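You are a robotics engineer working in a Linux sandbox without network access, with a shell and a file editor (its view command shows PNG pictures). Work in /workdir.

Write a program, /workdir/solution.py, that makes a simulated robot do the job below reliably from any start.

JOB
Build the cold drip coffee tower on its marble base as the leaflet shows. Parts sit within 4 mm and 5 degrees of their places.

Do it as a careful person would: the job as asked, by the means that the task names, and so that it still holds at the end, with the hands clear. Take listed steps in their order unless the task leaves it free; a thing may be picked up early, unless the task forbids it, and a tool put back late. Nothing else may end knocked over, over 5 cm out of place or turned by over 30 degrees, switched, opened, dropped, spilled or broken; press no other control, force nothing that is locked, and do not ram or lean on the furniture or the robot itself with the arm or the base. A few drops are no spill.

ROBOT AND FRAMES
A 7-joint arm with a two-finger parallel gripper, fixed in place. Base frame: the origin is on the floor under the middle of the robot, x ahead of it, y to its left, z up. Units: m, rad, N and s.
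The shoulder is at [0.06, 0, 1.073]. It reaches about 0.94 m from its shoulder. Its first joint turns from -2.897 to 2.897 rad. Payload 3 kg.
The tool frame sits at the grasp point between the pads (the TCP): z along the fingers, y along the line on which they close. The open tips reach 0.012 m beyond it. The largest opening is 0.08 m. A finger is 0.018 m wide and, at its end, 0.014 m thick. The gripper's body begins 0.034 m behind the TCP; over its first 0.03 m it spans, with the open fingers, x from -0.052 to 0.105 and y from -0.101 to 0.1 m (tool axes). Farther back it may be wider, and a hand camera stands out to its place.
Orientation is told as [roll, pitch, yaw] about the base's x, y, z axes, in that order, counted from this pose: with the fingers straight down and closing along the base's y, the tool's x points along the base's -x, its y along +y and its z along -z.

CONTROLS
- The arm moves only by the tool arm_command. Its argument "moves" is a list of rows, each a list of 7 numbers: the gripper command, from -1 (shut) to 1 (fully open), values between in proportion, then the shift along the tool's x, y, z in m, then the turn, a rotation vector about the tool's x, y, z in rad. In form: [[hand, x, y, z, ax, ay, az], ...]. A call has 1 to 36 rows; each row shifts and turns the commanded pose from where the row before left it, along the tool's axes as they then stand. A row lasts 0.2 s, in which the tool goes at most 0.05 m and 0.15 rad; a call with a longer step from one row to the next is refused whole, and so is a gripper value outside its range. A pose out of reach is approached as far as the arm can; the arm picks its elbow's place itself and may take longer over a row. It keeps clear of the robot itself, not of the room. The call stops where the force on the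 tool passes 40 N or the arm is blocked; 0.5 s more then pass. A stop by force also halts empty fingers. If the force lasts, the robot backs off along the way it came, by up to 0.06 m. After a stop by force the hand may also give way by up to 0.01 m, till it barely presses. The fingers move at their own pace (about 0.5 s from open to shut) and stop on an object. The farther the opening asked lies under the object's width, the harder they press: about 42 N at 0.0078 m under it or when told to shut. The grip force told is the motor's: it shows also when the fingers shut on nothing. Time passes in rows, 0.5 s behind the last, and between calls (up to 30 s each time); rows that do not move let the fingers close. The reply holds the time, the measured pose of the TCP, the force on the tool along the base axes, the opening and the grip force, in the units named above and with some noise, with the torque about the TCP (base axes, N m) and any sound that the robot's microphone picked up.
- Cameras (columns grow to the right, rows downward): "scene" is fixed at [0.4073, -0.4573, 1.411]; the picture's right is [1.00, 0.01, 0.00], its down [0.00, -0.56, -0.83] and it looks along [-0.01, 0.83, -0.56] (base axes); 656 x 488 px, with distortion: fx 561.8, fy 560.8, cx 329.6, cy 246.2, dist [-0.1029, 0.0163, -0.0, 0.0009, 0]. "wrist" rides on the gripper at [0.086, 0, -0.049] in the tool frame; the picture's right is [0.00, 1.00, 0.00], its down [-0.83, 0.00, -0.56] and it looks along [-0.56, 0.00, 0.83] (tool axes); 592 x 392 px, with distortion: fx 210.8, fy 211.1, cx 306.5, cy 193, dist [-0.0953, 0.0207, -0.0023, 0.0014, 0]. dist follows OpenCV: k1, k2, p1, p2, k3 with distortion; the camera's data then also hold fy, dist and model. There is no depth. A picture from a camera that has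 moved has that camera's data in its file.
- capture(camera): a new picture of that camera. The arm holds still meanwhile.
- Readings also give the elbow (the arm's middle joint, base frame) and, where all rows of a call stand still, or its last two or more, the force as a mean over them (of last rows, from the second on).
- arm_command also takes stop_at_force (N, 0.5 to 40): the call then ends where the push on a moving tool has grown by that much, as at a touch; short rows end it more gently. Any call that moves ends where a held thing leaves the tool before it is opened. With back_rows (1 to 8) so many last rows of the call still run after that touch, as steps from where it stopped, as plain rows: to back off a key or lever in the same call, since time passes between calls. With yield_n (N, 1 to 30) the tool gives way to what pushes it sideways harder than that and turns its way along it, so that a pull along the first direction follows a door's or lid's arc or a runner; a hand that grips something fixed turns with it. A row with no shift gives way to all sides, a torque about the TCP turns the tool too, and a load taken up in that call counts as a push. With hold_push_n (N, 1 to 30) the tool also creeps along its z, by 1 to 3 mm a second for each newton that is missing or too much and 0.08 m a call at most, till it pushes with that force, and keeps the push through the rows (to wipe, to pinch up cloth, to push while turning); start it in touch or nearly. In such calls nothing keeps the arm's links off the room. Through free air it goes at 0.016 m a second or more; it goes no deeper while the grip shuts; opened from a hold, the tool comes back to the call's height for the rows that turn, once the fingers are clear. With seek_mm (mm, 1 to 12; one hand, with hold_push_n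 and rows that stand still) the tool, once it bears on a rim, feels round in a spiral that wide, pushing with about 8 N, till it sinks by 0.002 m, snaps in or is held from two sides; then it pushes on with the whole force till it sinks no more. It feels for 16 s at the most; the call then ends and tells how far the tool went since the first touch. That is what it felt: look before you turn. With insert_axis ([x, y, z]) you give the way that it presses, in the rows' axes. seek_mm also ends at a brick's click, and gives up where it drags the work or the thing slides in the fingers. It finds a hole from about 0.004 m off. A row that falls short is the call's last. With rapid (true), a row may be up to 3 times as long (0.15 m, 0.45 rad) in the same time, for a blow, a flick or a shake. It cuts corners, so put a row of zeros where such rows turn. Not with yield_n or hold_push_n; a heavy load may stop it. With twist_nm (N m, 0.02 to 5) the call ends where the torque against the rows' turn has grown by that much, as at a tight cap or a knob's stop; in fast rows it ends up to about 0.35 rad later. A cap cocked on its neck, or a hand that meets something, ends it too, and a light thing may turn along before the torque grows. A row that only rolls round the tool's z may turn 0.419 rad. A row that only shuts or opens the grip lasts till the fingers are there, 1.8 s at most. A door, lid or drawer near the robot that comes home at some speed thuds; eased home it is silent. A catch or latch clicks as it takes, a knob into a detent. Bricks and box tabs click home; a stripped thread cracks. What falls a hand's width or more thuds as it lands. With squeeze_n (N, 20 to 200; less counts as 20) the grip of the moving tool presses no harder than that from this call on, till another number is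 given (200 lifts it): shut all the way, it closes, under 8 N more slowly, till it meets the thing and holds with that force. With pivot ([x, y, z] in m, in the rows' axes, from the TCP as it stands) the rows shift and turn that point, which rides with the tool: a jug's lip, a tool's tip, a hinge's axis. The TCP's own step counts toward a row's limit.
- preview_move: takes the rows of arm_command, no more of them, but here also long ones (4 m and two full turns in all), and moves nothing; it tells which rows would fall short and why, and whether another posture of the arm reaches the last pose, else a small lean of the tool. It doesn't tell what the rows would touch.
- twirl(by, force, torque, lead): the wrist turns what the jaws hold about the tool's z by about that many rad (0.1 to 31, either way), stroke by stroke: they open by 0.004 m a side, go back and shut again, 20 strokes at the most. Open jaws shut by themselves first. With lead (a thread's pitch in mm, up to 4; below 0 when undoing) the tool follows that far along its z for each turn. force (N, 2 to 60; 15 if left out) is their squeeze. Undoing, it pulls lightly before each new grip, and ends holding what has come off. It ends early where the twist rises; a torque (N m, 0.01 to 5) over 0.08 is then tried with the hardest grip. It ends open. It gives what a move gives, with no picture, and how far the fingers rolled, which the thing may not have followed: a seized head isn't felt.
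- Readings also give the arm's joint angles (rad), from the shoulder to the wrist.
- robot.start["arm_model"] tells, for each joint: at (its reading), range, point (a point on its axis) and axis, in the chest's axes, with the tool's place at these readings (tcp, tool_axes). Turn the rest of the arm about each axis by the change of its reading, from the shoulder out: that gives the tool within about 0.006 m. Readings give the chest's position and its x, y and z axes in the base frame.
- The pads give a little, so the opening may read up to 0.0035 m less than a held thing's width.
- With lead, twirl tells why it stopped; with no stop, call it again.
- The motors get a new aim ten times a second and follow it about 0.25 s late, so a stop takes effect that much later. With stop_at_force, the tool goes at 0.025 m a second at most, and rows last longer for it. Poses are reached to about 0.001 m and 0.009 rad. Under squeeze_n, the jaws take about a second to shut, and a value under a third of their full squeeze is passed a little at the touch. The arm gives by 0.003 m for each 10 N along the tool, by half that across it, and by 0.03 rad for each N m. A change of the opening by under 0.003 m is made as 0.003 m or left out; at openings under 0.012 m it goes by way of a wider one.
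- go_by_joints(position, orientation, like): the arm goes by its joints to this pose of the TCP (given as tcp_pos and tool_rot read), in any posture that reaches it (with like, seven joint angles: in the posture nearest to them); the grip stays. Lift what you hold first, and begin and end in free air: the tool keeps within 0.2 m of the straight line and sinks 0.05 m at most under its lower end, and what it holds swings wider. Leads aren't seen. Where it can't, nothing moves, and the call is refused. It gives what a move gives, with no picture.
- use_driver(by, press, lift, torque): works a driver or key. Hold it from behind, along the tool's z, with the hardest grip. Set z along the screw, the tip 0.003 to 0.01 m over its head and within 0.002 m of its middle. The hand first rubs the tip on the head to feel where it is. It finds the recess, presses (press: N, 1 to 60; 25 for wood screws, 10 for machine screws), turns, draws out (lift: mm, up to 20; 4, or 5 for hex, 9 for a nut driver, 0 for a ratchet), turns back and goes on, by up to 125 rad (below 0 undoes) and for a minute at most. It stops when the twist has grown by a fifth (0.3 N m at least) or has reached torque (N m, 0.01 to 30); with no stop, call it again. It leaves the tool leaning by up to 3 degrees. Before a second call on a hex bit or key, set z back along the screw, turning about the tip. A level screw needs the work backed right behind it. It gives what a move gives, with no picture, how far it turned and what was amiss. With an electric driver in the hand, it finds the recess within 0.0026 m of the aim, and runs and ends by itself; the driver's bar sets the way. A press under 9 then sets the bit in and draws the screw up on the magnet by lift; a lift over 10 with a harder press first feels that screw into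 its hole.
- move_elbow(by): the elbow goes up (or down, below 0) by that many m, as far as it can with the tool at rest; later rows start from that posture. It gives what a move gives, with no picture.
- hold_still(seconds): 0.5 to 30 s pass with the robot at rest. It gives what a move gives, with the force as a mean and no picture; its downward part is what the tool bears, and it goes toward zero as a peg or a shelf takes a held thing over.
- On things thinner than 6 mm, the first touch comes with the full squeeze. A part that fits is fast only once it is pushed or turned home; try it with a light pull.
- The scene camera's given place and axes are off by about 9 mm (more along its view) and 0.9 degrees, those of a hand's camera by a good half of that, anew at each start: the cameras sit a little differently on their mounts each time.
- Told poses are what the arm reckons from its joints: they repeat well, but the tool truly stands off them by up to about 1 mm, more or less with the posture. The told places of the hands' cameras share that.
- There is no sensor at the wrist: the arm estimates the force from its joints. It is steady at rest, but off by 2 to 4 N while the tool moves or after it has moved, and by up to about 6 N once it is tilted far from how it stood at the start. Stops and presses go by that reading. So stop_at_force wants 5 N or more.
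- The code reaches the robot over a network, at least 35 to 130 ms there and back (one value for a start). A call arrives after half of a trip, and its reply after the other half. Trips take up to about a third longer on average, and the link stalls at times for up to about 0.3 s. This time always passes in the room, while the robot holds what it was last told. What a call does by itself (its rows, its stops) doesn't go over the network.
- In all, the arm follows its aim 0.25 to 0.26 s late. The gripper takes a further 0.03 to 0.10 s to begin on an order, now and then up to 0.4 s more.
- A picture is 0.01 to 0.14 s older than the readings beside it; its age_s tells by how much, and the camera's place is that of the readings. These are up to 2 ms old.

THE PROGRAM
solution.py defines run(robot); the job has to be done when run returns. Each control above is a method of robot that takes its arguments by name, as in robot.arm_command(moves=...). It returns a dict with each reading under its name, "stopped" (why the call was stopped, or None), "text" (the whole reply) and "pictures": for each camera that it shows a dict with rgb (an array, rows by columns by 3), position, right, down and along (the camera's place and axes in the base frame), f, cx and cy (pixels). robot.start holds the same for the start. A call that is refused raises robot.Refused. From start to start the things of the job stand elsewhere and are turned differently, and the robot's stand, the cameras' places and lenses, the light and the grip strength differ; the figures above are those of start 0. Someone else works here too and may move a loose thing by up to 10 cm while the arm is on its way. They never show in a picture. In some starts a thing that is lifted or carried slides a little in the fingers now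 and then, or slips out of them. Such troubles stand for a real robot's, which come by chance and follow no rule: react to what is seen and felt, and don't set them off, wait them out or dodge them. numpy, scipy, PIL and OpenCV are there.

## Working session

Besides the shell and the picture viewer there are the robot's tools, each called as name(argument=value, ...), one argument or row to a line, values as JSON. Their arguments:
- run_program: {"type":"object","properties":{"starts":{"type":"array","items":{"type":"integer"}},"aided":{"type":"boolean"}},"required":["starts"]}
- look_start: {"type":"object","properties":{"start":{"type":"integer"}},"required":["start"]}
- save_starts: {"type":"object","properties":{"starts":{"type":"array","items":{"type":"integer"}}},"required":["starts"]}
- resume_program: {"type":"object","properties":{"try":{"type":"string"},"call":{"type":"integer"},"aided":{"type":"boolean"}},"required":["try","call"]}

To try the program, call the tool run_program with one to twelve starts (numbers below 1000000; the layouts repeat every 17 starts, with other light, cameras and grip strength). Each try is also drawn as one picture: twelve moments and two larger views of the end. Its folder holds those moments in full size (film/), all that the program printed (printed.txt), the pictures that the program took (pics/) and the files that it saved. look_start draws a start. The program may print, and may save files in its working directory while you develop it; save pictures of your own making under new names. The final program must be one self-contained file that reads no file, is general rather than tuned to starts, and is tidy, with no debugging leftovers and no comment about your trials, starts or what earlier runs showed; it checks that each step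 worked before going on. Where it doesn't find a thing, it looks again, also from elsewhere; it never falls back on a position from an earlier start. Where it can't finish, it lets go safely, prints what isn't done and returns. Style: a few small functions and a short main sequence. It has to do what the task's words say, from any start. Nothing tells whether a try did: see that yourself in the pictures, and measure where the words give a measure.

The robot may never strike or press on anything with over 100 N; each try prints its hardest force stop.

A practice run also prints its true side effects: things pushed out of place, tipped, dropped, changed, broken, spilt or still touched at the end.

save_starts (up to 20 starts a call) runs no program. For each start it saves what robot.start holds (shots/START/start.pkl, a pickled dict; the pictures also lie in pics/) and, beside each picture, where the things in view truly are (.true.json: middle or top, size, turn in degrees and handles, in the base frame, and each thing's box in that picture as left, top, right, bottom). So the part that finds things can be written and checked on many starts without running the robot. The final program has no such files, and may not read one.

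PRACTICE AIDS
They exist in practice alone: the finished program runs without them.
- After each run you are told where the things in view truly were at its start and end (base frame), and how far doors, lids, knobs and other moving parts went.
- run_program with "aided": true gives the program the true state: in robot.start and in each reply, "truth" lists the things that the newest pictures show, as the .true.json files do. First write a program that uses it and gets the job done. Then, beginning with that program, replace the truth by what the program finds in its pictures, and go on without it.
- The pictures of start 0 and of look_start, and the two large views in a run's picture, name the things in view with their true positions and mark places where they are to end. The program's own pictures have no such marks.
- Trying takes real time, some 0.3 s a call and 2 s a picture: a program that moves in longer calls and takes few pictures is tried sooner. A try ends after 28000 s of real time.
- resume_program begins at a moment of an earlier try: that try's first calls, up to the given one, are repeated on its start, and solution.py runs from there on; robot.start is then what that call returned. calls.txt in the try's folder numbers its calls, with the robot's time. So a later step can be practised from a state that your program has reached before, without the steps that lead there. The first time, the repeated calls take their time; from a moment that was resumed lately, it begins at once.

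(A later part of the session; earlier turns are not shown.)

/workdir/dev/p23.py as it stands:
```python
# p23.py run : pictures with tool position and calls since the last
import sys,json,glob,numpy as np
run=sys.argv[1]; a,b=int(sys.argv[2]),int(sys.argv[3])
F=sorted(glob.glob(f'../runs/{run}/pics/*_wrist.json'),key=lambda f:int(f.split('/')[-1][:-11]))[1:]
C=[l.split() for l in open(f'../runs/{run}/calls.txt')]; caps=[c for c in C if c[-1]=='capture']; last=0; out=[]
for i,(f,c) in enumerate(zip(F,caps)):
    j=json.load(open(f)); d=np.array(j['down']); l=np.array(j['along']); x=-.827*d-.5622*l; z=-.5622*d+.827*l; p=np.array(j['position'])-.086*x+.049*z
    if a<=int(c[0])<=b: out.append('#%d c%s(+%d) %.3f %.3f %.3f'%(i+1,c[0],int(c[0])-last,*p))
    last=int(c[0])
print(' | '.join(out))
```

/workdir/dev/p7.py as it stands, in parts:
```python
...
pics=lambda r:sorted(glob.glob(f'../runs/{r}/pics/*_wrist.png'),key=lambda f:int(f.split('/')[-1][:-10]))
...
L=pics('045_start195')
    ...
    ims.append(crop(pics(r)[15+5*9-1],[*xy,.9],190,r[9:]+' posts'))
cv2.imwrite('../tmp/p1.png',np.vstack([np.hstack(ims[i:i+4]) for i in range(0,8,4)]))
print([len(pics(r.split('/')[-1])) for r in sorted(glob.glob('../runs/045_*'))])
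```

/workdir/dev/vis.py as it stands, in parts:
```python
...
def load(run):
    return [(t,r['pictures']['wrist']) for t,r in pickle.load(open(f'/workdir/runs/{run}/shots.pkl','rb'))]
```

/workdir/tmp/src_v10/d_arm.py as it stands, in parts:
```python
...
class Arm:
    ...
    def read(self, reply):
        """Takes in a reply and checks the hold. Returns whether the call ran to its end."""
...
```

```bash
cd /workdir; cat src/e_job.py
```

```text
# ---------------------------------------------------------------- taking stock

class Bench:
    """The arm, and what it has seen of the things on the table."""

    def __init__(self, robot):
        self.arm = Arm(robot)
        self.tower, self.loose, self.fixed = [], [], []
        self.unsure = []                                # kept clear of, though it has not been seen yet
        self.spots, self.tried = [], []                 # bare places on the table; grips used so far
        self.origins = defaultdict(list)                # for each shape, the poses from which one was taken
        scene = robot.start["pictures"]["scene"]
        watched = scene["position"] + scene["along"] * (TABLE + 0.02 - scene["position"][2]) / scene["along"][2]
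        self.azimuth = heading(watched - SHOULDER)      # of the middle of the work top
        self.table = np.array([[polar(r, self.azimuth + a, TABLE) for a in np.arange(-0.6, 0.6, 0.02)]
                               for r in np.arange(0.42, 0.7, 0.01)])

    @property
    def scene(self):
        return self.tower + self.loose + self.fixed + self.unsure

    @property
    def parts(self):
        return self.tower + self.loose + ([self.arm.load] if self.arm.load else [])

    @property
    def missing(self):
        return list((Counter(KIT) - Counter(part.shape for part in self.parts)).elements())

    @property
    def steps_left(self):
        return STEPS[max(len(self.tower) - 1, 0):]

    def view_from(self, pose):
        """Goes up, across and down to the pose, and takes a picture there."""
        arm, level = self.arm, max(self.arm.pose[2, 3], pose[2, 3])
        if apart(arm.pose, pose) > 0.03 or angle_between(arm.pose, pose) > 0.1:
            level = crossing(arm.pose, pose, round(arm.opening, 3), self.scene, self.arm.load)
            arm.go(shaft(arm.pose, level))
            arm.swing(shaft(pose, level)[-1])
        arm.go(shaft(pose, level)[::-1], stop_at_force=2 * TOUCH)
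        return arm.look()

    def tour(self, poses):
        """Pictures from these poses, taken with the fingers shut."""
        self.arm.hand = -1.0
        poses = [vantage(pose, self.scene) for pose in poses]
        return [self.view_from(pose) for pose in poses if reachable(pose)]

    def survey(self, turn=0.0):
        """Pictures of the whole work top."""
        side = 1 if wrap(coordinates(self.arm.pose)[1] - self.azimuth) < 0 else -1
        stops = [(0.49, a, -0.3) for a in (-0.75, -0.25, 0.25, 0.75)]
        stops += [(0.66, a, -0.15) for a in (0.7, 0.35, 0, -0.35, -0.7)]
        return self.tour([from_coordinates(r, self.azimuth + side * a - turn / 8, 1.06, turn, lean)
                          for r, a, lean in stops])

    def look_around(self, place):
        """Pictures of one place from several sides."""
        yaws = heading(place - SHOULDER) + np.array([-1.1, 0, 1.1, 2.2])
        return self.tour([tool_pose([*place[:2], 0.96], yaw, -0.1) for yaw in yaws])

    def chart(self, views):
        return Map(views, polar(0.6, self.azimuth, 0), 0.66, self.table)


def calibrate(bench, views):
    """Finds the base, and from more views of it how the camera sits on the hand."""
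    stops = [(0, 1.0, 0, 0), (0, 0.92, 1.3, 0), (0.04, 0.93, 0, -0.35),
             (0, 0.92, 0, 0), (0, 0.92, -1.3, 0), (-0.05, 0.93, 0, 0.25)]
    for _, base in bench.chart(views).guesses(BASE, 1):
        radius, azimuth = coordinates(base.T)[:2]
        more = bench.tour([from_coordinates(radius + out, azimuth, z, turn, lean) for out, z, turn, lean in stops])
        support = refine([base], views + more, [], leeway(10, 5, 0, 0.1), [0.005] * 3 + [0.012] * 3,
                         (8, 8, 5, 3, 2, 1, 0.7, 0.7))
        D.log("calibrated", support, D.err(base), bench.arm.mount[:3, 3] * 1000)  #D
        if support > 0.35:
            bench.tower = [base]


def update(bench, chart, fallen=False):
    """Follows the base, should it have been shifted, and adds the missing parts that the chart shows."""
    for _, base in chart.guesses(BASE, 1):
        if apart(base.T, bench.tower[0].T) > 3 * MM:
            old, moved = bench.tower[0].T, [replace(part) for part in bench.tower]
            nudge(moved, [*(base.T - old)[:2, 3], 0, 0, 0, wrap(2 * heading((inv(old) @ base.T)[:, 0])) / 2])
            if evidence(moved, chart.views, bench.loose) > 0.3:
                bench.tower = moved
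                D.log("tower followed", D.err(moved[0]))  #D
    found = find(chart, bench.missing, bench.parts, fallen)
    bench.loose += found
    D.log("found", [(p.shape.name + " FALLEN" * int(p.fallen), D.err(p)) for p in found], "missing", [s.name for s in bench.missing])  #D


def search(bench, fallen=False):
    """Looks all over for what is missing, from two sides."""
    for turn in (0.8, -0.8):
        if bench.missing:
            update(bench, bench.chart(bench.survey(turn)), fallen)


def take_stock(bench):
    for turn in (0, 0.8, -0.8):
        views = bench.survey(turn)
        calibrate(bench, views)
        if bench.tower:
            break
    else:
        raise Trouble("the base was not found")
    chart = bench.chart(views)
    update(bench, chart)
    search(bench)
    posts = [part for part in bench.loose if part.shape is POST]
    if len(posts) < 2:
        raise Trouble("the posts were not found")
    rack = rack_under(posts)
    bench.fixed = [rack] + find_cards(chart, rack, bench.parts)
    bench.spots = bare_spots(chart, bench.loose)


# ---------------------------------------------------------------- handling a part

SIDESTEPS = [MM * r * np.array([np.cos(a), np.sin(a), 0]) for r, count in ((0, 2), (1, 4), (2, 6))
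             for a in np.arange(count) * 2 * np.pi / count + r]
SNUG = np.array([0.7 * MM, MM, 0.5 * MM, 0.012, 0.005, 0.01])       # the play of a part in the fingers
FILTER_DROP = 11 * MM       # the fingers have no room to take the filter any deeper into the cup


def line(start, end, step):
    """Poses from start (left out) straight to end, which is turned the same way."""
    return list(np.linspace(start, end, int(np.ceil(norm(end - start) / step)) + 1)[1:])


def pick(bench, part, grip):
    arm, rule, views = bench.arm, Part(part.shape, inv(grip) @ part.T, held=True).rule, []
    hold, wait = inv(part.T) @ grip, inv(part.T) @ standoff(part, grip)
    arm.hand = rule.opening / 40 - 1
    bench.tried.append(grip)
    bench.origins[part.shape].append(part.T)
    for height in (0.068, 0.006):
        views.append(bench.view_from(raised(part.T @ wait, height)))
        measure([part], views, bench.parts, leeway(2, 0.7, turn=0.02))
        support = support_in(views[-1], [part], bench.parts)
        D.log(" seen", support, D.err(part))  #D
        if not support > (0.15 if part.fallen else 0.22):
            bench.loose.remove(part)
            raise Trouble(f"the {part.shape.name} is not where it was")
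    bench.loose.remove(part)
    if arm.settle(raised(part.T @ wait, 0), np.zeros(3)):
        arm.lower(line(part.T @ wait, part.T @ hold, 6 * MM))
    if norm((arm.pose - part.T @ hold)[:3, 3]) > 3 * MM:
        arm.move([part.T @ wait], stop_at_force=2 * TOUCH)
        raise Trouble(f"something is in the way to the {part.shape.name}")
    arm.grip(0)
    D.log(" width", arm.opening, arm.force)  #D
    if not max(rule.width - 5, 1) < arm.opening / MM < rule.width + 4:
        arm.grip(rule.opening * MM)
        arm.move([part.T @ wait], stop_at_force=2 * TOUCH)
        raise Trouble(f"the fingers did not get the {part.shape.name}")
    arm.load = Part(part.shape, inv(arm.pose) @ part.T, held=True)
    arm.rise(0.035)
    D.drop(bench, globals())  #D


def measure_load(load, view):
    """The held part mostly sits as it was gripped, but it may have slid down, swivelled or tipped."""
    before = load.T  #D
    refit(load, [frame(-slide * view.tool[2, :3]) @ load.T for slide in np.arange(0, 22, 1.5) * MM], [view], [], SNUG)
    support, tipped = refit(load, swivels(load), [view], [], SNUG), replace(load)
    if measure([tipped], [view], [], 4 * SNUG * [1, 0.3, 1, 0.5, 4, 0.5]) > support + 0.1:
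        load.T = tipped.T
    D.log(" held", support, D.err(load, view.tool), D.change(before, load.T), "SLID" if norm((before - load.T)[:3, 3]) > 3 * MM or angle_between(before, load.T) > 0.035 else "", "tipped" if load.T is tipped.T else "")  #D


def facing(bench, goal):
    """The turn of the held part on the goal that leaves the hand the most room."""
    pose, _ = plan_placing(bench.arm.load, goal, bench.scene)
    D.log(" placing", _ * 1000, pose is not None and coordinates(pose)[3:])  #D
    if pose is None:
        raise Trouble(f"there is no room to set the {bench.arm.load.shape.name} down")
    return inv(goal) @ pose @ bench.arm.load.T


def hover(bench, goal, height):
    view = bench.view_from(raised(goal @ inv(bench.arm.load.T), height))
    measure_load(bench.arm.load, view)
    return view


def sink(bench, goal, depth, hole=None, slack=6 * MM):
    """Lowers the held part onto the goal, which lies depth under the first rim; under that rim it makes
    for a second hole, if given. Returns whether it met ground within the slack, else draws it back."""
    arm, load = bench.arm, bench.arm.load
    pose, top = goal @ inv(load.T), depth + 3 * MM
    drop = FILTER_DROP if load.shape is FILTER and depth else 0
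    shift = np.zeros(3) if hole is None else (hole - goal[:3, 3]) * [1, 1, 0]
    if arm.settle(frame(UP * top) @ pose, load.T[:3, 3]):
        arm.lower([frame(shift * (T[2, 3] - pose[2, 3] < depth - 6 * MM)) @ T
                   for T in line(frame(UP * top) @ pose, frame(UP * (drop or -slack)) @ pose, 2.5 * MM)])
    above = (arm.pose @ load.T)[2, 3] - goal[2, 3]
    D.log(" down", above * 1000, D.err(load, arm.pose), arm.force)  #D
    home = 2 * MM - slack < above < max(3.5 * MM, depth / 3)
    if not home:
        arm.rise(depth + 0.009 - above)
    return home


def let_go(bench):
    """Opens the fingers and draws them clear of the part."""
    arm = bench.arm
    part, rule, arm.load = Part(arm.load.shape, arm.pose @ arm.load.T), arm.load.rule, None
    arm.rise(arm.pose[2, 3] - arm.aim[2, 3])
    arm.grip(rule.release * MM)
    if part.shape is FILTER and arm.pose[2, 3] > TABLE + 0.1:
        arm.grip(0)
    arm.move([standoff(part, arm.aim)], stop_at_force=2 * TOUCH)


def put_down(bench, goal):
    """Leaves the held part on the table, or in the rack, and returns it."""
    pose, shape = goal @ facing(bench, goal), bench.arm.load.shape
    depth, slack = (26 * MM, 6 * MM) if bench.fixed[0].gap(goal[:3, 3]) < 0 else (0, 26 * MM)
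    for height in (0.04, 0.015):
        hover(bench, pose, depth + height)
    if not any(sink(bench, frame(sidestep) @ pose, depth, slack=slack) for sidestep in SIDESTEPS[:6]):
        raise Trouble(f"the {shape.name} cannot be put down")
    let_go(bench)
    if shape is FILTER and tilt(goal) < 1:      # let go at a slant, it tips onto its foot
        goal = upright([*goal[:2, 3], TABLE])
    bench.loose.append(Part(shape, goal))
    return bench.loose[-1]


def put_back(bench):
    """Leaves what is still held where it came from, or else on a bare spot."""
    load = bench.arm.load
    for goal in bench.origins[load.shape][-1:] + roomiest(bench.spots, bench.scene, load.shape) if load else []:
        with suppress(Trouble):
            if bench.arm.load:
                put_down(bench, goal)


# ---------------------------------------------------------------- the job

def measure_tower(bench, views, parts=()):
    """Fits the tower as a whole, then these of its parts, which have a little play."""
    measure(bench.tower, views, bench.parts, leeway(1, 0.7, 0, 0.006))
    support = support_in(views[-1], bench.tower, bench.parts)
    D.log(" tower", support, D.err(bench.tower[0]))  #D
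    if not support > 0.2:
        raise Trouble("the tower is not where it was")
    for part in parts:
        before = part.T  #D
        refine([part], views, bench.parts, leeway(0.4, 0, 0, 0.005))
        D.log(" under", part.shape.name, D.err(part), D.change(before, part.T))  #D


def set_in(bench, step):
    """Seats the held part in the tower, feeling around if it catches on a rim."""
    tower, depth = bench.tower, step.depth * MM
    spin = facing(bench, seat(step, tower))
    views = [hover(bench, seat(step, tower) @ spin, depth + 0.045)]
    measure_tower(bench, views)
    for sidestep in SIDESTEPS:
        D.drop_at_seat(bench, 45)  #D
        views = [views[0], hover(bench, seat(step, tower) @ spin, depth + 0.009)]
        D.drop_at_seat(bench, 9)  #D
        measure_tower(bench, views, [tower[i] for i in step.on + step.below])
        hole = tower[step.below[0]].T[:3, 3] + sidestep if step.below else None
        if sink(bench, frame(sidestep) @ seat(step, tower) @ spin, depth, hole):
            return let_go(bench)
    raise Trouble(f"the {step.shape.name} does not go in")


def accept(bench, step, part):
    """Counts a part that was seen in the step's place to the tower, unless it has to be set in anew."""
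    goal, bench.unsure = seat(step, bench.tower), []
    if apart(part.T, goal) > 3 * MM or step.shape is SHELF and angle_between(part.T, goal) > 0.025:
        bench.loose.append(part)
        raise Trouble(f"the {step.shape.name} sits askew")
    bench.tower.append(part)


def inspect(bench, step):
    """Looks at the part that was just set in, from several sides if need be."""
    view, part = bench.view_from(raised(bench.arm.pose, 0.02)), Part(step.shape, seat(step, bench.tower))
    measure(bench.tower, [view], bench.parts + [part], leeway(1, 0.7, 0, 0.006))
    part.T, bench.unsure = seat(step, bench.tower), [part]
    support = refit(part, swivels(part), [view], bench.parts, leeway(0.6, 0, 0, 0.01))
    D.log(" placed", support, D.err(part), D.change(seat(step, bench.tower), part.T))  #D
    if not (support > 0.2 or evidence([part], [view] + bench.look_around(part.middle), bench.tower) > 0.2):
        raise Trouble(f"the {step.shape.name} is not seen in its place")
    accept(bench, step, part)


def move(bench, part, goals):
    """Takes a loose part to one of these goals off the tower, if it can. Returns the part as it then rests."""
    grip, _, goal = plan_move(part, goals, bench.scene, bench.tried)
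    D.log("STEP", 0, part.shape.name, "MOVE", _ * 1000, grip is not None and coordinates(grip)[3:5])  #D
    if grip is None:
        return part
    pick(bench, part, grip)
    return put_down(bench, goal)


def lay_out(bench, part, goals, later, spots):
    """Lays a fallen part on one of the spots, if it will be easier to take to the goals from there."""
    shape, room = part.shape, plan_move(part, goals, later)[1]
    tip = min(TILTS[shape], key=lambda tip: abs(tip - tilt(part.T)))

    def room_at(bed, enough):
        first = plan_grip(part, bed, bench.scene)[1]
        return first if first <= enough else min(first, max(plan_move(Part(shape, bed), goals, later)[1], MM))

    beds = [(0, resting(shape, spot, yaw, tip)) for spot in spots for yaw in np.arange(8) * np.pi / 4]
    bed, more = best_pose(beds if room < 4 * MM else [], room_at)
    D.log(" bed", room * 1000, more * 1000)  #D
    return move(bench, part, [bed]) if more > room + 2 * MM else part


def tend(bench, part):
    """A fallen part is gripped at a slant to be set upright, for which it may first have to be laid out,
    even twice. The needle and the filter, which go inside vessels, are stood up to be gripped anew."""
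    shape, tower = part.shape, list(bench.tower)
    while (step := STEPS[len(tower) - 1]).shape is not shape:
        tower.append(Part(step.shape, seat(step, tower)))
    later = tower + [p for p in bench.loose if p is not part] + bench.fixed
    spots = [T[:3, 3] for T in roomiest(bench.spots, later, shape)]
    goals = {NEEDLE: bench.origins[NEEDLE][:1], FILTER: [resting(shape, spot, 0, 0.45) for spot in spots]
             }.get(shape, [seat(step, tower)])
    if (laid := lay_out(bench, part, goals, later, spots)) is not part:
        part = lay_out(bench, laid, goals, later, spots)
    if shape in (NEEDLE, FILTER):
        move(bench, part, goals)


def build(bench, step):
    for part in [p for p in bench.loose if p.fallen]:
        tend(bench, part)
    grip, _, part = choose(step.shape, seat(step, bench.tower), bench.loose, bench.tower + bench.fixed, bench.tried)
    D.log("STEP", len(bench.tower), step.shape.name, _ * 1000, grip is not None and coordinates(grip)[3:5])  #D
    if grip is None:
        raise Trouble(f"no {step.shape.name} was found within reach")
    pick(bench, part, grip)
    set_in(bench, step)
    inspect(bench, step)


def make_room(bench):
    """Moves aside the parts that the growing tower would put out of the hand's reach."""
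    rooms = rehearse(bench.steps_left, bench.tower, bench.loose, bench.fixed)
    D.log("rooms", [(p.shape.name[:3], round(r * 1000)) for p, r in rooms.items()])  #D
    for part in [p for p in rooms if rooms[p] < 3 * MM and p.shape not in (POST, NEEDLE) and not p.fallen]:
        others, best, goals = [p for p in bench.loose if p is not part], max(rooms[part], 0), []
        for spot in roomiest(bench.spots, bench.tower + others + bench.fixed, part.shape):
            then = rehearse(bench.steps_left, bench.tower, others + [Part(part.shape, spot)], bench.fixed)
            room = min([plan_grip(part, spot, bench.scene, bench.tried)[1]]
                       + [then[p] for p in then if then[p] < rooms.get(p, np.inf) - MM])
            D.log(" spot", spot[:2, 3], room * 1000)  #D
            if room > best + MM * len(goals):
                best, goals = room, [spot]
        if goals:
            move(bench, part, goals)


def recover(bench):
    """Puts back what is still held and looks around again. A part that was lost over
    the tower may have dropped into its place, or else have knocked a loose shelf off."""
    here, step, top = bench.arm.pose, bench.steps_left[0], bench.tower[-1]
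    put_back(bench)
    if bench.arm.load:
        raise Trouble(f"the {bench.arm.load.shape.name} cannot be put down")
    bench.unsure = [part := Part(step.shape, seat(step, bench.tower))]
    views, support = bench.look_around(here[:3, 3]), 0
    if step.shape in bench.missing and apart(here, part.T) < 0.1:
        support = evidence([part], views, bench.tower)
        D.log(" seat", support, D.err(part), D.change(seat(step, bench.tower), part.T))  #D
        if support < 0.2 and top.shape is SHELF and evidence([replace(top)], views, bench.tower[:-1]) < 0.2:
            bench.tower.pop()
    if support < 0.3:
        update(bench, bench.chart(views), fallen=True)
        search(bench, fallen=True)
    bench.unsure = []
    if support > 0.2 and step.shape in bench.missing:
        accept(bench, step, part)


def assemble(bench):
    """Works through the steps; after a setback it looks around and takes the step again."""
    setbacks = Counter()
    while bench.steps_left:
        try:
            if setbacks:
                recover(bench)
            make_room(bench)
            for step in bench.steps_left:
                build(bench, step)
        except (Trouble, bench.arm.robot.Refused):
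            D.log("TROUBLE", sys.exc_info()[1])  #D
            setbacks[len(bench.tower)] += 1
            if setbacks[len(bench.tower)] > 4:
                raise


def run(robot):
    robot = D.wrap(robot)  #D
    bench = Bench(robot)
    try:
        take_stock(bench)
        assemble(bench)
    except (Trouble, robot.Refused) as trouble:
        print(f"Not done, because {trouble}: {', '.join(step.shape.name for step in bench.steps_left)}")
        put_back(bench)
    finally:  #D
        D.save()  #D
    with suppress(Trouble, robot.Refused):
        bench.tour([from_coordinates(0.33, bench.azimuth, 1.1, 0, 0)])      # the hand clear of the tower
    D.save()  #D
```

```bash
cd /workdir; cat src/d_arm.py; cat src/a_geometry.py
```

```text
# ---------------------------------------------------------------- moving

SQUEEZE, TOUCH = 45, 8      # N


class Arm:
    """Moves the tool to poses in the base frame and takes wrist pictures."""

    def __init__(self, robot):
        self.robot, self.hand = robot, 1.0
        self.load = None            # the held part
        self.read(robot.start)
        self.aim = self.pose        # the commanded pose
        self.trim = np.zeros(3)     # what has to be added to it to make up for friction
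        picture = robot.start["pictures"]["wrist"]
        axes = Rotation.from_matrix(np.c_[picture["right"], picture["down"], picture["along"]])
        self.mount = inv(self.pose) @ frame(picture["position"], axes.as_matrix())

    def read(self, reply):
        """Takes in a reply and checks the hold. Returns whether the call ran to its end."""
        (roll, pitch, yaw), stopped = reply["tool_rot"], reply.get("stopped") or ""
        self.pose, self.opening = tool_pose(reply["tcp_pos"], yaw, -pitch, roll), reply["gripper_width"]
        self.force = np.array(reply["contact_force"])  #D
        if stopped:
            D.log("touch" if "as much as was asked" in stopped else stopped[:90], self.force, self.pose[:3, 3])  #D
            self.aim = self.pose
        if self.load and (self.opening < MM or "left the tool" in stopped):
            name, self.load, self.aim = self.load.shape.name, None, self.pose
            raise Trouble(f"the {name} has slipped out of the fingers")
        return not stopped

    def move(self, poses, rest=0, **options):
        """Follows the poses, then rests for some rows. Returns whether nothing stopped it."""
        rows = []
        for pose in poses:
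            step, self.aim = inv(self.aim) @ pose, pose
            turn = Rotation.from_matrix(step[:3, :3]).as_rotvec()
            count = int(max(norm(step[:3, 3]) / 0.049, norm(turn) / 0.148)) + 1
            shifts = Rotation.from_rotvec(-np.outer(range(count), turn) / count).apply(step[:3, 3])
            rows += [[*shift / count, *turn / count] for shift in shifts]
        rows = [[self.hand, *map(float, row)] for row in rows + [[0] * 6] * rest]
        return all(self.read(self.robot.arm_command(moves=rows[first:first + 36], squeeze_n=SQUEEZE, **options))
                   for first in range(0, len(rows), 36))

    def go(self, poses, **options):
        """Moves through free air and makes sure of arriving."""
        for _ in range(4):
            free = self.move(poses, rest=2, **options)
            shift, turn = norm((poses[-1] - self.pose)[:3, 3]), angle_between(poses[-1], self.pose)
            if free and shift < 2 * MM and turn < 0.02:
                return
            D.log("miss", shift * 1000, turn, coordinates(poses[-1]), coordinates(self.pose))  #D
            self.aim, poses = self.pose, poses[-1:]
            if not free or shift > 0.02:
                break
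        raise Trouble("the arm did not get where it was sent")

    def swing(self, goal):
        """Goes to the goal by the joints, which also keeps the elbow up."""
        for angles in sweep(self.pose, goal, 1.2)[1:]:
            pose = tool_at(angles)
            reply = self.robot.go_by_joints(position=pose[:3, 3].tolist(), orientation=orientation(pose).tolist(),
                                            like=angles.tolist())
            if not self.read(reply):
                raise Trouble("the arm was stopped on its way")
            self.aim = pose

    def settle(self, pose, tip):
        """Brings tip, a point in the tool frame, exactly where the pose has it. The joints
        stick on tiny corrections, so the same short approach is repeated with a new trim.
        Returns whether nothing was in the way."""
        aside = frame(2 * MM * (UP + unit(np.cross(UP, pose[:3, 3] - SHOULDER))))
        self.trim = np.zeros(3)
        for attempt in range(6):
            if not self.move([aside @ frame(self.trim) @ pose, frame(self.trim) @ pose], stop_at_force=TOUCH):
                return False
            miss = out_of(self.pose, tip) - out_of(pose, tip)
            D.step(self, pose, tip)  #D
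            if norm(miss[:2]) < (0.25 + 0.05 * attempt) * MM:
                break
            self.trim -= 0.8 * np.clip(miss, -1.5 * MM, 1.5 * MM)
        self.trim[2] = self.aim[2, 3] - self.pose[2, 3]
        return True

    def lower(self, poses):
        """Steps down through the poses. Returns whether nothing was in the way."""
        for pose in poses:
            free = self.move([frame(self.trim) @ pose], stop_at_force=TOUCH)
            D.step(self, pose, None)  #D
            if not free or self.pose[2, 3] - pose[2, 3] > 1.8 * MM:
                return False
        return True

    def rise(self, height):
        self.move([frame(UP * height) @ self.aim], stop_at_force=2 * TOUCH)

    def grip(self, opening):
        self.hand = float(np.clip(opening / 0.04 - 1, -1, 1))
        if not self.move([], rest=3):       # a stop halts the fingers too
            self.move([], rest=3)

    def look(self):
        picture = self.robot.capture(camera="wrist")["pictures"]["wrist"]
        return View(picture, self.pose, self.opening, self.mount)
"""Builds the cold drip coffee tower on its marble base.

The wrist camera finds each part by its colours and measures it by laying the part's
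outline over the edges in the pictures. Grips and paths are chosen for clearance, and
each part is measured in the hand, set in by feel and looked at before the next one.
"""
from collections import Counter, defaultdict, namedtuple
from contextlib import suppress
from dataclasses import dataclass, replace
from functools import lru_cache
from itertools import combinations, product

import cv2
import numpy as np
from numpy.linalg import inv, norm
from scipy.ndimage import gaussian_filter1d, maximum_filter
from scipy.spatial.transform import Rotation

MM = 0.001
TABLE = 0.74
SHOULDER = np.array([0.06, 0.0, 1.073])
UP = np.array([0.0, 0.0, 1.0])


class Trouble(Exception):
    """A step did not go as planned."""


# ---------------------------------------------------------------- poses (4 x 4 matrices)

def frame(p=(0, 0, 0), R=np.eye(3)):
    T = np.eye(4)
    T[:3, :3], T[:3, 3] = R, p
    return T


def twist(d):
    return frame(d[:3], Rotation.from_rotvec(d[3:6]).as_matrix())


def upright(p, yaw=0.0):
    return twist([*p, 0, 0, yaw])


def tool_pose(p, yaw, lean=0.0, roll=0.0):
    """Fingers down, turned by yaw; a positive lean swings the tips forward."""
    return frame(p, Rotation.from_euler("xyz", [roll, -lean, yaw]).as_matrix() * [-1, 1, -1])


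def out_of(T, P):
    return P @ T[:3, :3].T + T[:3, 3]


def into(T, P):
    return (P - T[:3, 3]) @ T[:3, :3]


def unit(v):
    return v / np.maximum(norm(v, axis=-1, keepdims=True), 1e-12)


def heading(v):
    return np.arctan2(v[1], v[0])


def wrap(angle, low=-np.pi):
    return (angle - low) % (2 * np.pi) + low


def polar(radius, azimuth, z):
    return np.array([SHOULDER[0] + radius * np.cos(azimuth), SHOULDER[1] + radius * np.sin(azimuth), z])


def apart(A, B):
    """Horizontal distance between two poses."""
    return norm(A[:2, 3] - B[:2, 3])


def angle_between(A, B):
    return Rotation.from_matrix(A[:3, :3].T @ B[:3, :3]).magnitude()


def tilt(T):
    return np.arccos(np.clip(T[2, 2], -1, 1))


def lattice(low, high, step):
    axes = [np.linspace(a, b, int(np.ceil((b - a) / step)) + 1) for a, b in zip(low, high)]
    return np.stack(np.meshgrid(*axes, indexing="ij"), -1)


# ---------------------------------------------------------------- the kit (sizes in mm)

def circle(r, z, x=0):
    """Points and tangents of a level circle."""
    a = np.linspace(0, 2 * np.pi, int(np.clip(2 * r, 24, 64)), endpoint=False)
    return np.c_[(x + r * np.cos(a)) * MM, r * np.sin(a) * MM, z * MM + 0 * a, -np.sin(a), np.cos(a), 0 * a]


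def lines(x, y, z):
    """Points and tangents of a level rectangle with these half sizes."""
    sides = [[a, s * y, z, 1e3, 0, 0] for s in (-1, 1) for a in np.arange(3 - x, x, 6)]
    ends = [[s * x, b, z, 0, 1e3, 0] for s in (-1, 1) for b in np.arange(3 - y, y, 6)]
    return np.array(sides + ends) * MM


def patch(inner, outer, z, x=0, y=0):
    """Points at height z whose distance from a rectangle (or a point) lies in this band."""
    P = lattice((-x - outer, -y - outer, z), (x + outer, y + outer, z), 2 + x / 20).reshape(-1, 3)
    distance = norm(np.maximum(abs(P[:, :2]) - (x, y), 0), axis=1)
    return P[(distance >= inner) & (distance <= outer)] * MM


def strip(left, right, front, back):
    """Points on the table within these bounds, and their mirror images."""
    P = lattice((left, front, 0), (right, back, 0), 3).reshape(-1, 3) * MM
    return np.r_[P, P * [-1, 1, 1]]


@dataclass(eq=False)
class Shape:
    name: str
    height: float
    blocks: np.ndarray              # footprint, as rounded rectangles: half x, half y, radius
    edges: np.ndarray               # creases that show in pictures: points and tangents
    paint: list                     # what it looks like from above: colour, weight, points
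    profile: np.ndarray = None      # (radius, height) from foot to top, for turned parts
    opaque: bool = True
    bore: float = 0.0

    def gap(self, Q):
        """Distance of points (in the shape's frame) from the footprint, negative inside."""
        d = abs(Q[..., None, :2]) - self.blocks[:, :2]
        return (norm(np.maximum(d, 0), axis=-1) + np.minimum(d.max(-1), 0) - self.blocks[:, 2]).min(-1)

    def radius(self, z):
        return np.interp(z, self.profile[:, 1], self.profile[:, 0])

    def contains(self, Q):
        r, z = norm(Q[..., :2], axis=-1), Q[..., 2]
        gap = self.gap(Q) if self.profile is None else r - self.radius(z)
        return (gap < -0.3 * MM) & (r >= self.bore) & (z > 0.2 * MM) & (z < self.height - 0.2 * MM)

    def outline(self, eye):
        """The creases and, as seen from eye, the silhouette."""
        if self.profile is None:
            return self.edges
        z = np.arange(1.3 * MM, self.height, 2 * MM)
        r = self.radius(z)
        slope = (self.radius(z + 0.1 * MM) - r) / (0.1 * MM)
        cosine = (r - slope * (z - eye[2])) / max(norm(eye[:2]), 1e-6)
        z, r, slope, cosine = (np.tile(v[abs(cosine) < 0.97], 2) for v in (z, r, slope, cosine))
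        a = heading(eye) + np.arccos(cosine) * np.repeat([1, -1], len(z) // 2)
        c, s = np.cos(a), np.sin(a)
        return np.r_[self.edges, np.c_[r * c, r * s, z, unit(np.c_[slope * c, slope * s, np.ones(len(z))])]]


def turned(name, profile, circles, paint, opaque=True):
    profile = np.array(profile) * MM
    return Shape(name, profile[-1, 1], np.array([[0, 0, profile[:, 0].max()]]),
                 np.vstack([circle(*c) for c in circles]), paint, profile, opaque)


def flat(name, height, blocks, edges, paint, **more):
    return Shape(name, height * MM, np.array(blocks) * MM, np.vstack(edges), paint, **more)


def shelf_edges(z):
    ring, sides, ends = circle(43, z), lines(85, 17, z), np.r_[circle(17, z, 85), circle(17, z, -85)]
    return np.r_[circle(27.8, z), ring[abs(ring[:, 1]) > 19 * MM], ends[abs(ends[:, 0]) > 85 * MM],
                 sides[(abs(sides[:, 0]) > 42 * MM) & (sides[:, 3] > 0)]]


BASE = flat("base", 30, [(110, 60, 0)],
            [lines(110, 60, 30), circle(40.5, 36), circle(45, 36), circle(6.05, 30, 85), circle(6.05, 30, -85)],
            [("pale", 1, patch(0, 5, 30, 100, 50)), ("pale", -1, patch(12, 25, 30, 110, 60)),
             ("pale", -0.3, patch(41, 45, 36))])
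SHELF = flat("shelf", 12, [(0, 0, 43), (85, 0, 17)],
             [shelf_edges(12), shelf_edges(0), circle(6.1, 12, 85), circle(6.1, 12, -85)],
             [("dark", 0.5, patch(30, 41, 10)), ("dark", 1, patch(0, 12, 10, 85)),
              ("dark", -0.5, patch(0, 20, 6)), ("dark", -0.5, patch(26, 32, 6, 85))], bore=27.8 * MM)
RACK = flat("rack", 28, [(100, 50, 0)], [lines(100, 50, 28)], [])
PLATE = flat("card's foot", 2, [(210, 92, 0)], [lines(210, 92, 2)],
             [("pale", 0.3, strip(0, 200, -85, -30)), ("wood", -1, strip(0, 208, -90, -60)),
              ("wood", 0.5, strip(0, 208, -116, -96)), ("wood", 0.4, strip(214, 230, -90, -30)),
              ("wood", -0.4, strip(190, 206, -90, -30))])
BOARD = flat("card", 297, [(210, 4, 0)], [[e for e in lines(210, 297, 0)[:, [0, 2, 1, 3, 5, 4]] if e[2] > 0]], [])
PROPS = flat("card's props", 218, [(128, 30, 0)], [np.zeros((0, 6))], [], opaque=False)
OVERHANG = flat("card's top edge", 260, [(210, 4, 0)], [np.zeros((0, 6))], [], opaque=False)
CARAFE = turned("carafe", [(37, 0), (38.8, 3), (38.8, 46), (27.3, 64), (28, 65), (28, 77), (27, 77), (27, 82)],
                [(27.5, 64.9), (27.6, 76.8), (38.6, 1.4), (29.1, 81.9)],
                [("black", 1, patch(26.5, 29, 71)), ("black", -1, patch(36, 44, 71)), ("pale", 0.3, patch(0, 24, 30))],
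                opaque=False)
POST = turned("post", [(4.8, 0), (5.5, 2), (5.5, 26), (12.7, 26), (12.7, 136)],
              [(12.1, 135.6), (6.7, 135.7), (12.6, 26.3), (5, 0)],
              [("dark", 0.6, patch(0, 11, 136)), ("dark", 0.4, patch(0, 9, 80)), ("dark", -0.6, patch(17, 24, 136))])
CUP = turned("cup", [(26.5, 0), (26.5, 34), (32.6, 34), (32.6, 39), (27, 39), (27, 72)],
             [(27, 38.7), (32.5, 38.8), (32.6, 34.1), (27, 72), (24.8, 72), (26.7, 1.9)],
             [("brass", 1, patch(27, 32, 37)), ("pale", 0.5, patch(0, 20, 37))], opaque=False)
FILTER = turned("filter", [(22.3, 0), (22.3, 4.5), (2.4, 4.5), (2.4, 39), (6.8, 45), (6.8, 55), (6.2, 57)],
                [(22.6, 4.8), (6.5, 56.5)],
                [("pale", 1, patch(0, 20, 4)), ("pale", -1, patch(26, 33, 4))])
DISH = turned("dish", [(23, 0), (23, 6), (28, 6), (28, 18)], [(28, 18), (24.8, 18), (27.9, 6.8)],
              [("pale", 1, patch(0, 26, 14)), ("pale", -1, patch(34, 41, 14))])
FINIAL = turned("finial", [(5.1, 0), (5.7, 2), (5.7, 26), (12.9, 26), (13, 29.5), (7, 31), (10.8, 37),
                           (10.8, 46), (10, 49), (4.8, 52)],
                [(5.1, 0), (12.8, 25.7), (12.9, 29.5), (9.8, 35.2), (10.4, 48)],
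                [("brass", 1, patch(0, 9, 42)), ("brass", 0.3, patch(0, 10, 28)), ("brass", -1, patch(18, 26, 35))])
BOWL = turned("bowl", [(26.8, 0), (26.8, 22), (46, 36), (46, 85)],
              [(45.9, 85), (43.9, 85), (44.9, 34.8), (6.2, 25.8), (9.9, 25.8)],
              [("pale", 1, patch(16, 40, 45)), ("pale", -0.7, patch(0, 8, 20)), ("pale", -0.4, patch(52, 60, 70))],
              opaque=False)
NEEDLE = turned("needle", [(2.5, 0), (3.9, 12), (3.9, 51.5), (7.7, 57), (7.7, 70), (7, 71)], [(7.4, 70.5), (7.55, 56.2)],
                [("red", 1, patch(0, 6, 63)), ("red", -1, patch(14, 22, 63))])
LID = turned("lid", [(42, 0), (42, 7), (47.7, 7), (47.7, 13), (11, 14), (11, 29), (9, 32)],
             [(47.6, 7.6), (47.6, 12.8), (10.2, 30.2)],
             [("dark", 1, patch(18, 45, 13)), ("dark", -1, patch(54, 62, 8)), ("brass", 0.3, patch(0, 9, 26))])
KIT = [BASE, SHELF, SHELF, LID, POST, POST, POST, POST, NEEDLE, CARAFE, CUP, FINIAL, FINIAL, DISH, FILTER, BOWL]
# The tilts (rad) at which a part comes to rest if it falls over.
TILTS = {CARAFE: [0.93, 1.25, 1.57], POST: [1.57], CUP: [1.39, 1.75], FILTER: [1.87],
         FINIAL: [1.7], BOWL: [1.08], NEEDLE: [1.49]}

# How each part is gripped (mm): height of the fingertips, their distance from its axis,
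# the width there, the opening to come with, the opening to let go with; the most lean (rad).
Grip = namedtuple("Grip", "tips offset width opening release lean")
GRIPS = {CARAFE: Grip(65, 0, 56, 76, 70, 0.45), POST: Grip(111, 0, 26, 37, 37, 0.6),
         SHELF: Grip(1.5, 35.2, 15, 32, 28, 0.3), CUP: Grip(49, 0, 54, 72, 68, 0.45),
         FILTER: Grip(49, 0, 13.5, 30, 16, 0.15), DISH: Grip(7.5, 0, 56, 72, 68, 0.45),
         FINIAL: Grip(34, 0, 21, 38, 36, 0.6), BOWL: Grip(62, 43.2, 4, 26, 22, 0.45),
         NEEDLE: Grip(55, 0, 16, 32, 26, 0.3), LID: Grip(16.5, 0, 22, 40, 40, 0.45)}
# To lay it out better, a fallen bowl or finial can also be taken by its foot, and a finial from end to end.
FOOT_GRIPS = {BOWL: Grip(9, 0, 54, 72, 68, 0), FINIAL: Grip(10, 0, 11, 30, 24, 0)}
END_GRIP = Grip(26, 0, 52, 66, 64, 0)

# The leaflet's steps, numbered from 1 (0 is the base): the steps a part rests on, the place
# of its foot on them (mm), how deep it goes in, and the step whose hole it must find as well.
Step = namedtuple("Step", "shape on x z depth below", defaults=[[]])
STEPS = [Step(CARAFE, [0], 0, 30, 6), Step(POST, [0], 85, 4, 26), Step(POST, [0], -85, 4, 26),
         Step(SHELF, [2, 3], 0, 136, 0), Step(CUP, [4], 0, -22, 34), Step(FILTER, [5], 0, 4, 68),
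         Step(DISH, [5], 0, 65.5, 6), Step(POST, [4], 85, -14, 26, [2]), Step(POST, [4], -85, -14, 26, [3]),
         Step(SHELF, [8, 9], 0, 136, 0), Step(FINIAL, [10], 85, -14, 26, [8]), Step(FINIAL, [10], -85, -14, 26, [9]),
         Step(BOWL, [10], 0, -10, 22), Step(NEEDLE, [13], 0, 4, 22), Step(LID, [13], 0, 78, 7)]


@dataclass(eq=False)
class Part:
    shape: Shape
    T: np.ndarray               # pose of the middle of its foot; in the tool frame while it is held
    held: bool = False

    def pose(self, tool):
        return tool @ self.T if self.held else self.T

    @property
    def middle(self):
        return self.T[:3, 3] + self.T[:3, 2] * self.shape.height / 2

    @property
    def fallen(self):
        return self.T[2, 2] < 0.7

    @property
    def rule(self):
        """Of a held part: the grip that it is held by."""
        by_foot = self.shape in FOOT_GRIPS and inv(self.T)[2, 3] < 20 * MM
        return END_GRIP if abs(self.T[1, 2]) > 0.9 else (FOOT_GRIPS if by_foot else GRIPS)[self.shape]

    @property
    def top(self):
        return self.T[2, 3] + self.shape.height * max(self.T[2, 2], 0) + self.shape.blocks[0, 2] * self.fallen

    def distance(self, P):
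        """Of points from the part, negative inside. Unless it has fallen, it counts as solid down to the table."""
        Q = into(self.T, P)
        gap, above = self.shape.gap(Q), Q[..., 2] - self.shape.height
        if self.fallen:
            gap, above = norm(Q[..., :2], axis=-1) - self.shape.radius(Q[..., 2]), np.maximum(above, -Q[..., 2])
        return np.hypot(np.maximum(gap, 0), np.maximum(above, 0)) + np.minimum(np.maximum(gap, above), 0)

    def gap(self, P):
        """The same, seen from above."""
        return self.distance(P * [1, 1, 0] + UP * self.middle[2])


def resting(shape, place, yaw, tip):
    """The pose of a round part on the table, with its middle over the place and tipped toward yaw."""
    T = upright([*place[:2], TABLE], yaw) @ twist([0, 0, 0, 0, tip, 0])
    lift = (shape.profile @ [np.sin(tip), -np.cos(tip)]).max()
    return frame(UP * lift - T[:3, 2] * [1, 1, 0] * shape.height / 2) @ T


def hand_boxes(opening):
    """Corner pairs, in the tool frame, of the fingers (first six), the body and the camera."""
    w = opening / 2 / MM
    finger = np.array([[(-9, w, -4), (9, w + 14.5, 12)], [(-10, w + 3, -17), (10, w + 23, -4)],
                       [(-11, w + 8, -34), (11, w + 30, -17)]])
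    body = [[(-21, -101, -60), (21, 101, -34)], [(-26, -103, -114), (26, 103, -60)],
            [(-33, -98, -156), (33, 98, -114)], [(-45, -32, -160), (45, 32, -110)],
            [(-53, -17, -84), (-21, 17, -45)], [(26, -8, -102), (80, 8, -68)], [(76, -15, -87), (109, 15, -48)]]
    return np.r_[finger, np.sort(finger * [1, -1, 1], axis=1), body] * MM


def seat(step, tower):
    """Where the step's part belongs, given the parts already in the tower."""
    feet = [out_of(tower[i].T, np.array([step.x, 0, step.z]) * MM) for i in step.on]
    return upright(np.mean(feet, 0), heading(feet[0] - feet[-1]))
```

```bash
cd /workdir/dev; python3 p23.py 051_start238 300 420; ls ../runs/051_start238; sed -n 325,410p ../runs/051_start238/calls.txt | tr '\n' ';'; cat ../runs/051_start238/printed.txt | head -30
```

```text
#44 c311(+26) 0.430 0.436 0.974 | #45 c315(+4) 0.126 0.609 0.890 | #46 c317(+2) 0.126 0.609 0.827 | #47 c330(+13) 0.430 0.437 1.037 | #48 c332(+2) 0.430 0.436 1.001 | #49 c367(+35) 0.429 0.436 0.975 | #50 c371(+4) 0.220 0.524 0.849 | #51 c373(+2) 0.219 0.524 0.788 | #52 c388(+15) 0.430 0.437 0.993 | #53 c390(+2) 0.430 0.436 0.957 | #54 c403(+13) 0.431 0.436 0.983 | #55 c407(+4) 0.764 0.380 0.973 | #56 c409(+2) 0.764 0.380 0.912
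calls.txt
film
film.png
pics
printed.txt
solution.py
325 443.9 s arm_command;326 445.9 s arm_command;327 448.1 s arm_command;328 449.8 s go_by_joints;329 451.0 s arm_command;330 451.1 s capture;331 454.1 s arm_command;332 454.2 s capture;333 456.0 s arm_command;334 457.0 s arm_command;335 457.9 s arm_command;336 459.0 s arm_command;337 459.8 s arm_command;338 460.6 s arm_command;339 461.4 s arm_command;340 462.2 s arm_command;341 462.9 s arm_command;342 463.8 s arm_command;343 464.5 s arm_command;344 465.3 s arm_command;345 466.1 s arm_command;346 466.9 s arm_command;347 467.7 s arm_command;348 468.4 s arm_command;349 469.2 s arm_command;350 470.0 s arm_command;351 470.8 s arm_command;352 471.6 s arm_command;353 472.4 s arm_command;354 473.1 s arm_command;355 473.9 s arm_command;356 474.7 s arm_command;357 475.5 s arm_command;358 476.3 s arm_command;359 477.1 s arm_command;360 477.8 s arm_command;361 478.6 s arm_command;362 479.4 s arm_command;363 481.0 s arm_command;364 482.4 s arm_command;365 483.8 s arm_command;366 485.6 s arm_command;367 485.7 s capture;368 487.6 s arm_command;369 489.3 s go_by_joints;370 495.5 s arm_command;371 495.6 s capture;372 499.2 s arm_command;373 499.3 s capture;374 500.4 s arm_command;375 501.4 s arm_command;376 502.4 s arm_command;377 503.4 s arm_command;378 504.4 s arm_command;379 505.2 s arm_command;380 506.0 s arm_command;381 506.8 s arm_command;382 507.7 s arm_command;383 509.1 s arm_command;384 511.0 s arm_command;385 513.3 s arm_command;386 514.8 s go_by_joints;387 516.0 s arm_command;388 516.0 s capture;389 519.1 s arm_command;390 519.2 s capture;391 520.9 s arm_command;392 521.7 s arm_command;393 522.5 s arm_command;394 523.2 s arm_command;395 524.0 s arm_command;396 524.8 s arm_command;397 525.6 s arm_command;398 526.4 s arm_command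;399 527.0 s arm_command;400 528.4 s arm_command;401 530.0 s arm_command;402 531.8 s arm_command;403 531.8 s capture;404 534.6 s arm_command;405 536.7 s go_by_joints;406 539.2 s arm_command;407 539.3 s capture;408 543.0 s arm_command;409 543.1 s capture;410 544.1 s arm_command;
```

```bash
cd /workdir/dev; cat > p24.py <<'EOF'
# p24.py run x,y,z half n1 n2 ... : crops of numbered wrist pictures round a place
exec(open('p7.py').read().split('ims=[]')[0])
r=sys.argv[1]; P=[*map(float,sys.argv[2].split(','))]; half=int(sys.argv[3]); L=pics(r)
def crop2(f,P,half,tag):
    j=json.load(open(f.replace('.png','.json'))); im=cv2.imread(f)
    R=np.array([j['right'],j['down'],j['along']]); q=R@(np.array(P)-j['position']); x,y=q[:2]/q[2]; r=x*x+y*y; s=1+r*(j['dist'][0]+r*j['dist'][1])
    u,v=int(j['f']*x*s+j['cx']),int(j['fy']*y*s+j['cy']); x0,y0=np.clip([u-half,v-half],0,[592-2*half,392-2*half])
    c=cv2.resize(im[y0:y0+2*half,x0:x0+2*half],(400,400),interpolation=cv2.INTER_CUBIC); cv2.putText(c,tag,(4,16),0,.55,(255,0,255),2); return c
ims=[crop2(L[int(n)],P,half,'#'+n) for n in sys.argv[4:]]
while len(ims)%3: ims.append(ims[0]*0)
cv2.imwrite('../tmp/p1.png',np.vstack([np.hstack(ims[i:i+3]) for i in range(0,len(ims),3)]))
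EOF
python3 p24.py 051_start238 .430,.436,.92 90 49 52 53 54 57 59; python3 p23.py 051_start238 400 620
```

```text
#54 c403(+13) 0.431 0.436 0.983 | #55 c407(+4) 0.764 0.380 0.973 | #56 c409(+2) 0.764 0.380 0.912 | #57 c426(+17) 0.440 0.521 1.061 | #58 c428(+2) 0.440 0.521 1.025 | #59 c451(+23) 0.439 0.520 1.049 | #60 c456(+5) 0.801 0.346 0.971 | #61 c458(+2) 0.800 0.346 0.909 | #62 c473(+15) 0.422 0.352 1.061 | #63 c475(+2) 0.422 0.351 1.024 | #64 c495(+20) 0.421 0.353 1.047 | #65 c499(+4) 0.709 0.196 0.844 | #66 c501(+2) 0.708 0.197 0.782 | #67 c516(+15) 0.458 0.456 1.059 | #68 c518(+2) 0.459 0.456 1.023 | #69 c528(+10) 0.458 0.455 1.058 | #70 c533(+5) 0.567 0.463 0.886 | #71 c535(+2) 0.568 0.462 0.825 | #72 c549(+14) 0.432 0.508 1.108 | #73 c551(+2) 0.438 0.519 1.071 | #74 c571(+20) 0.434 0.515 1.085 | #75 c575(+4) 0.583 0.344 0.886 | #76 c577(+2) 0.583 0.344 0.825 | #77 c595(+18) 0.418 0.351 1.106 | #78 c597(+2) 0.420 0.352 1.070 | #79 c616(+19) 0.418 0.351 1.089 | #80 c620(+4) 0.384 0.711 0.917
```

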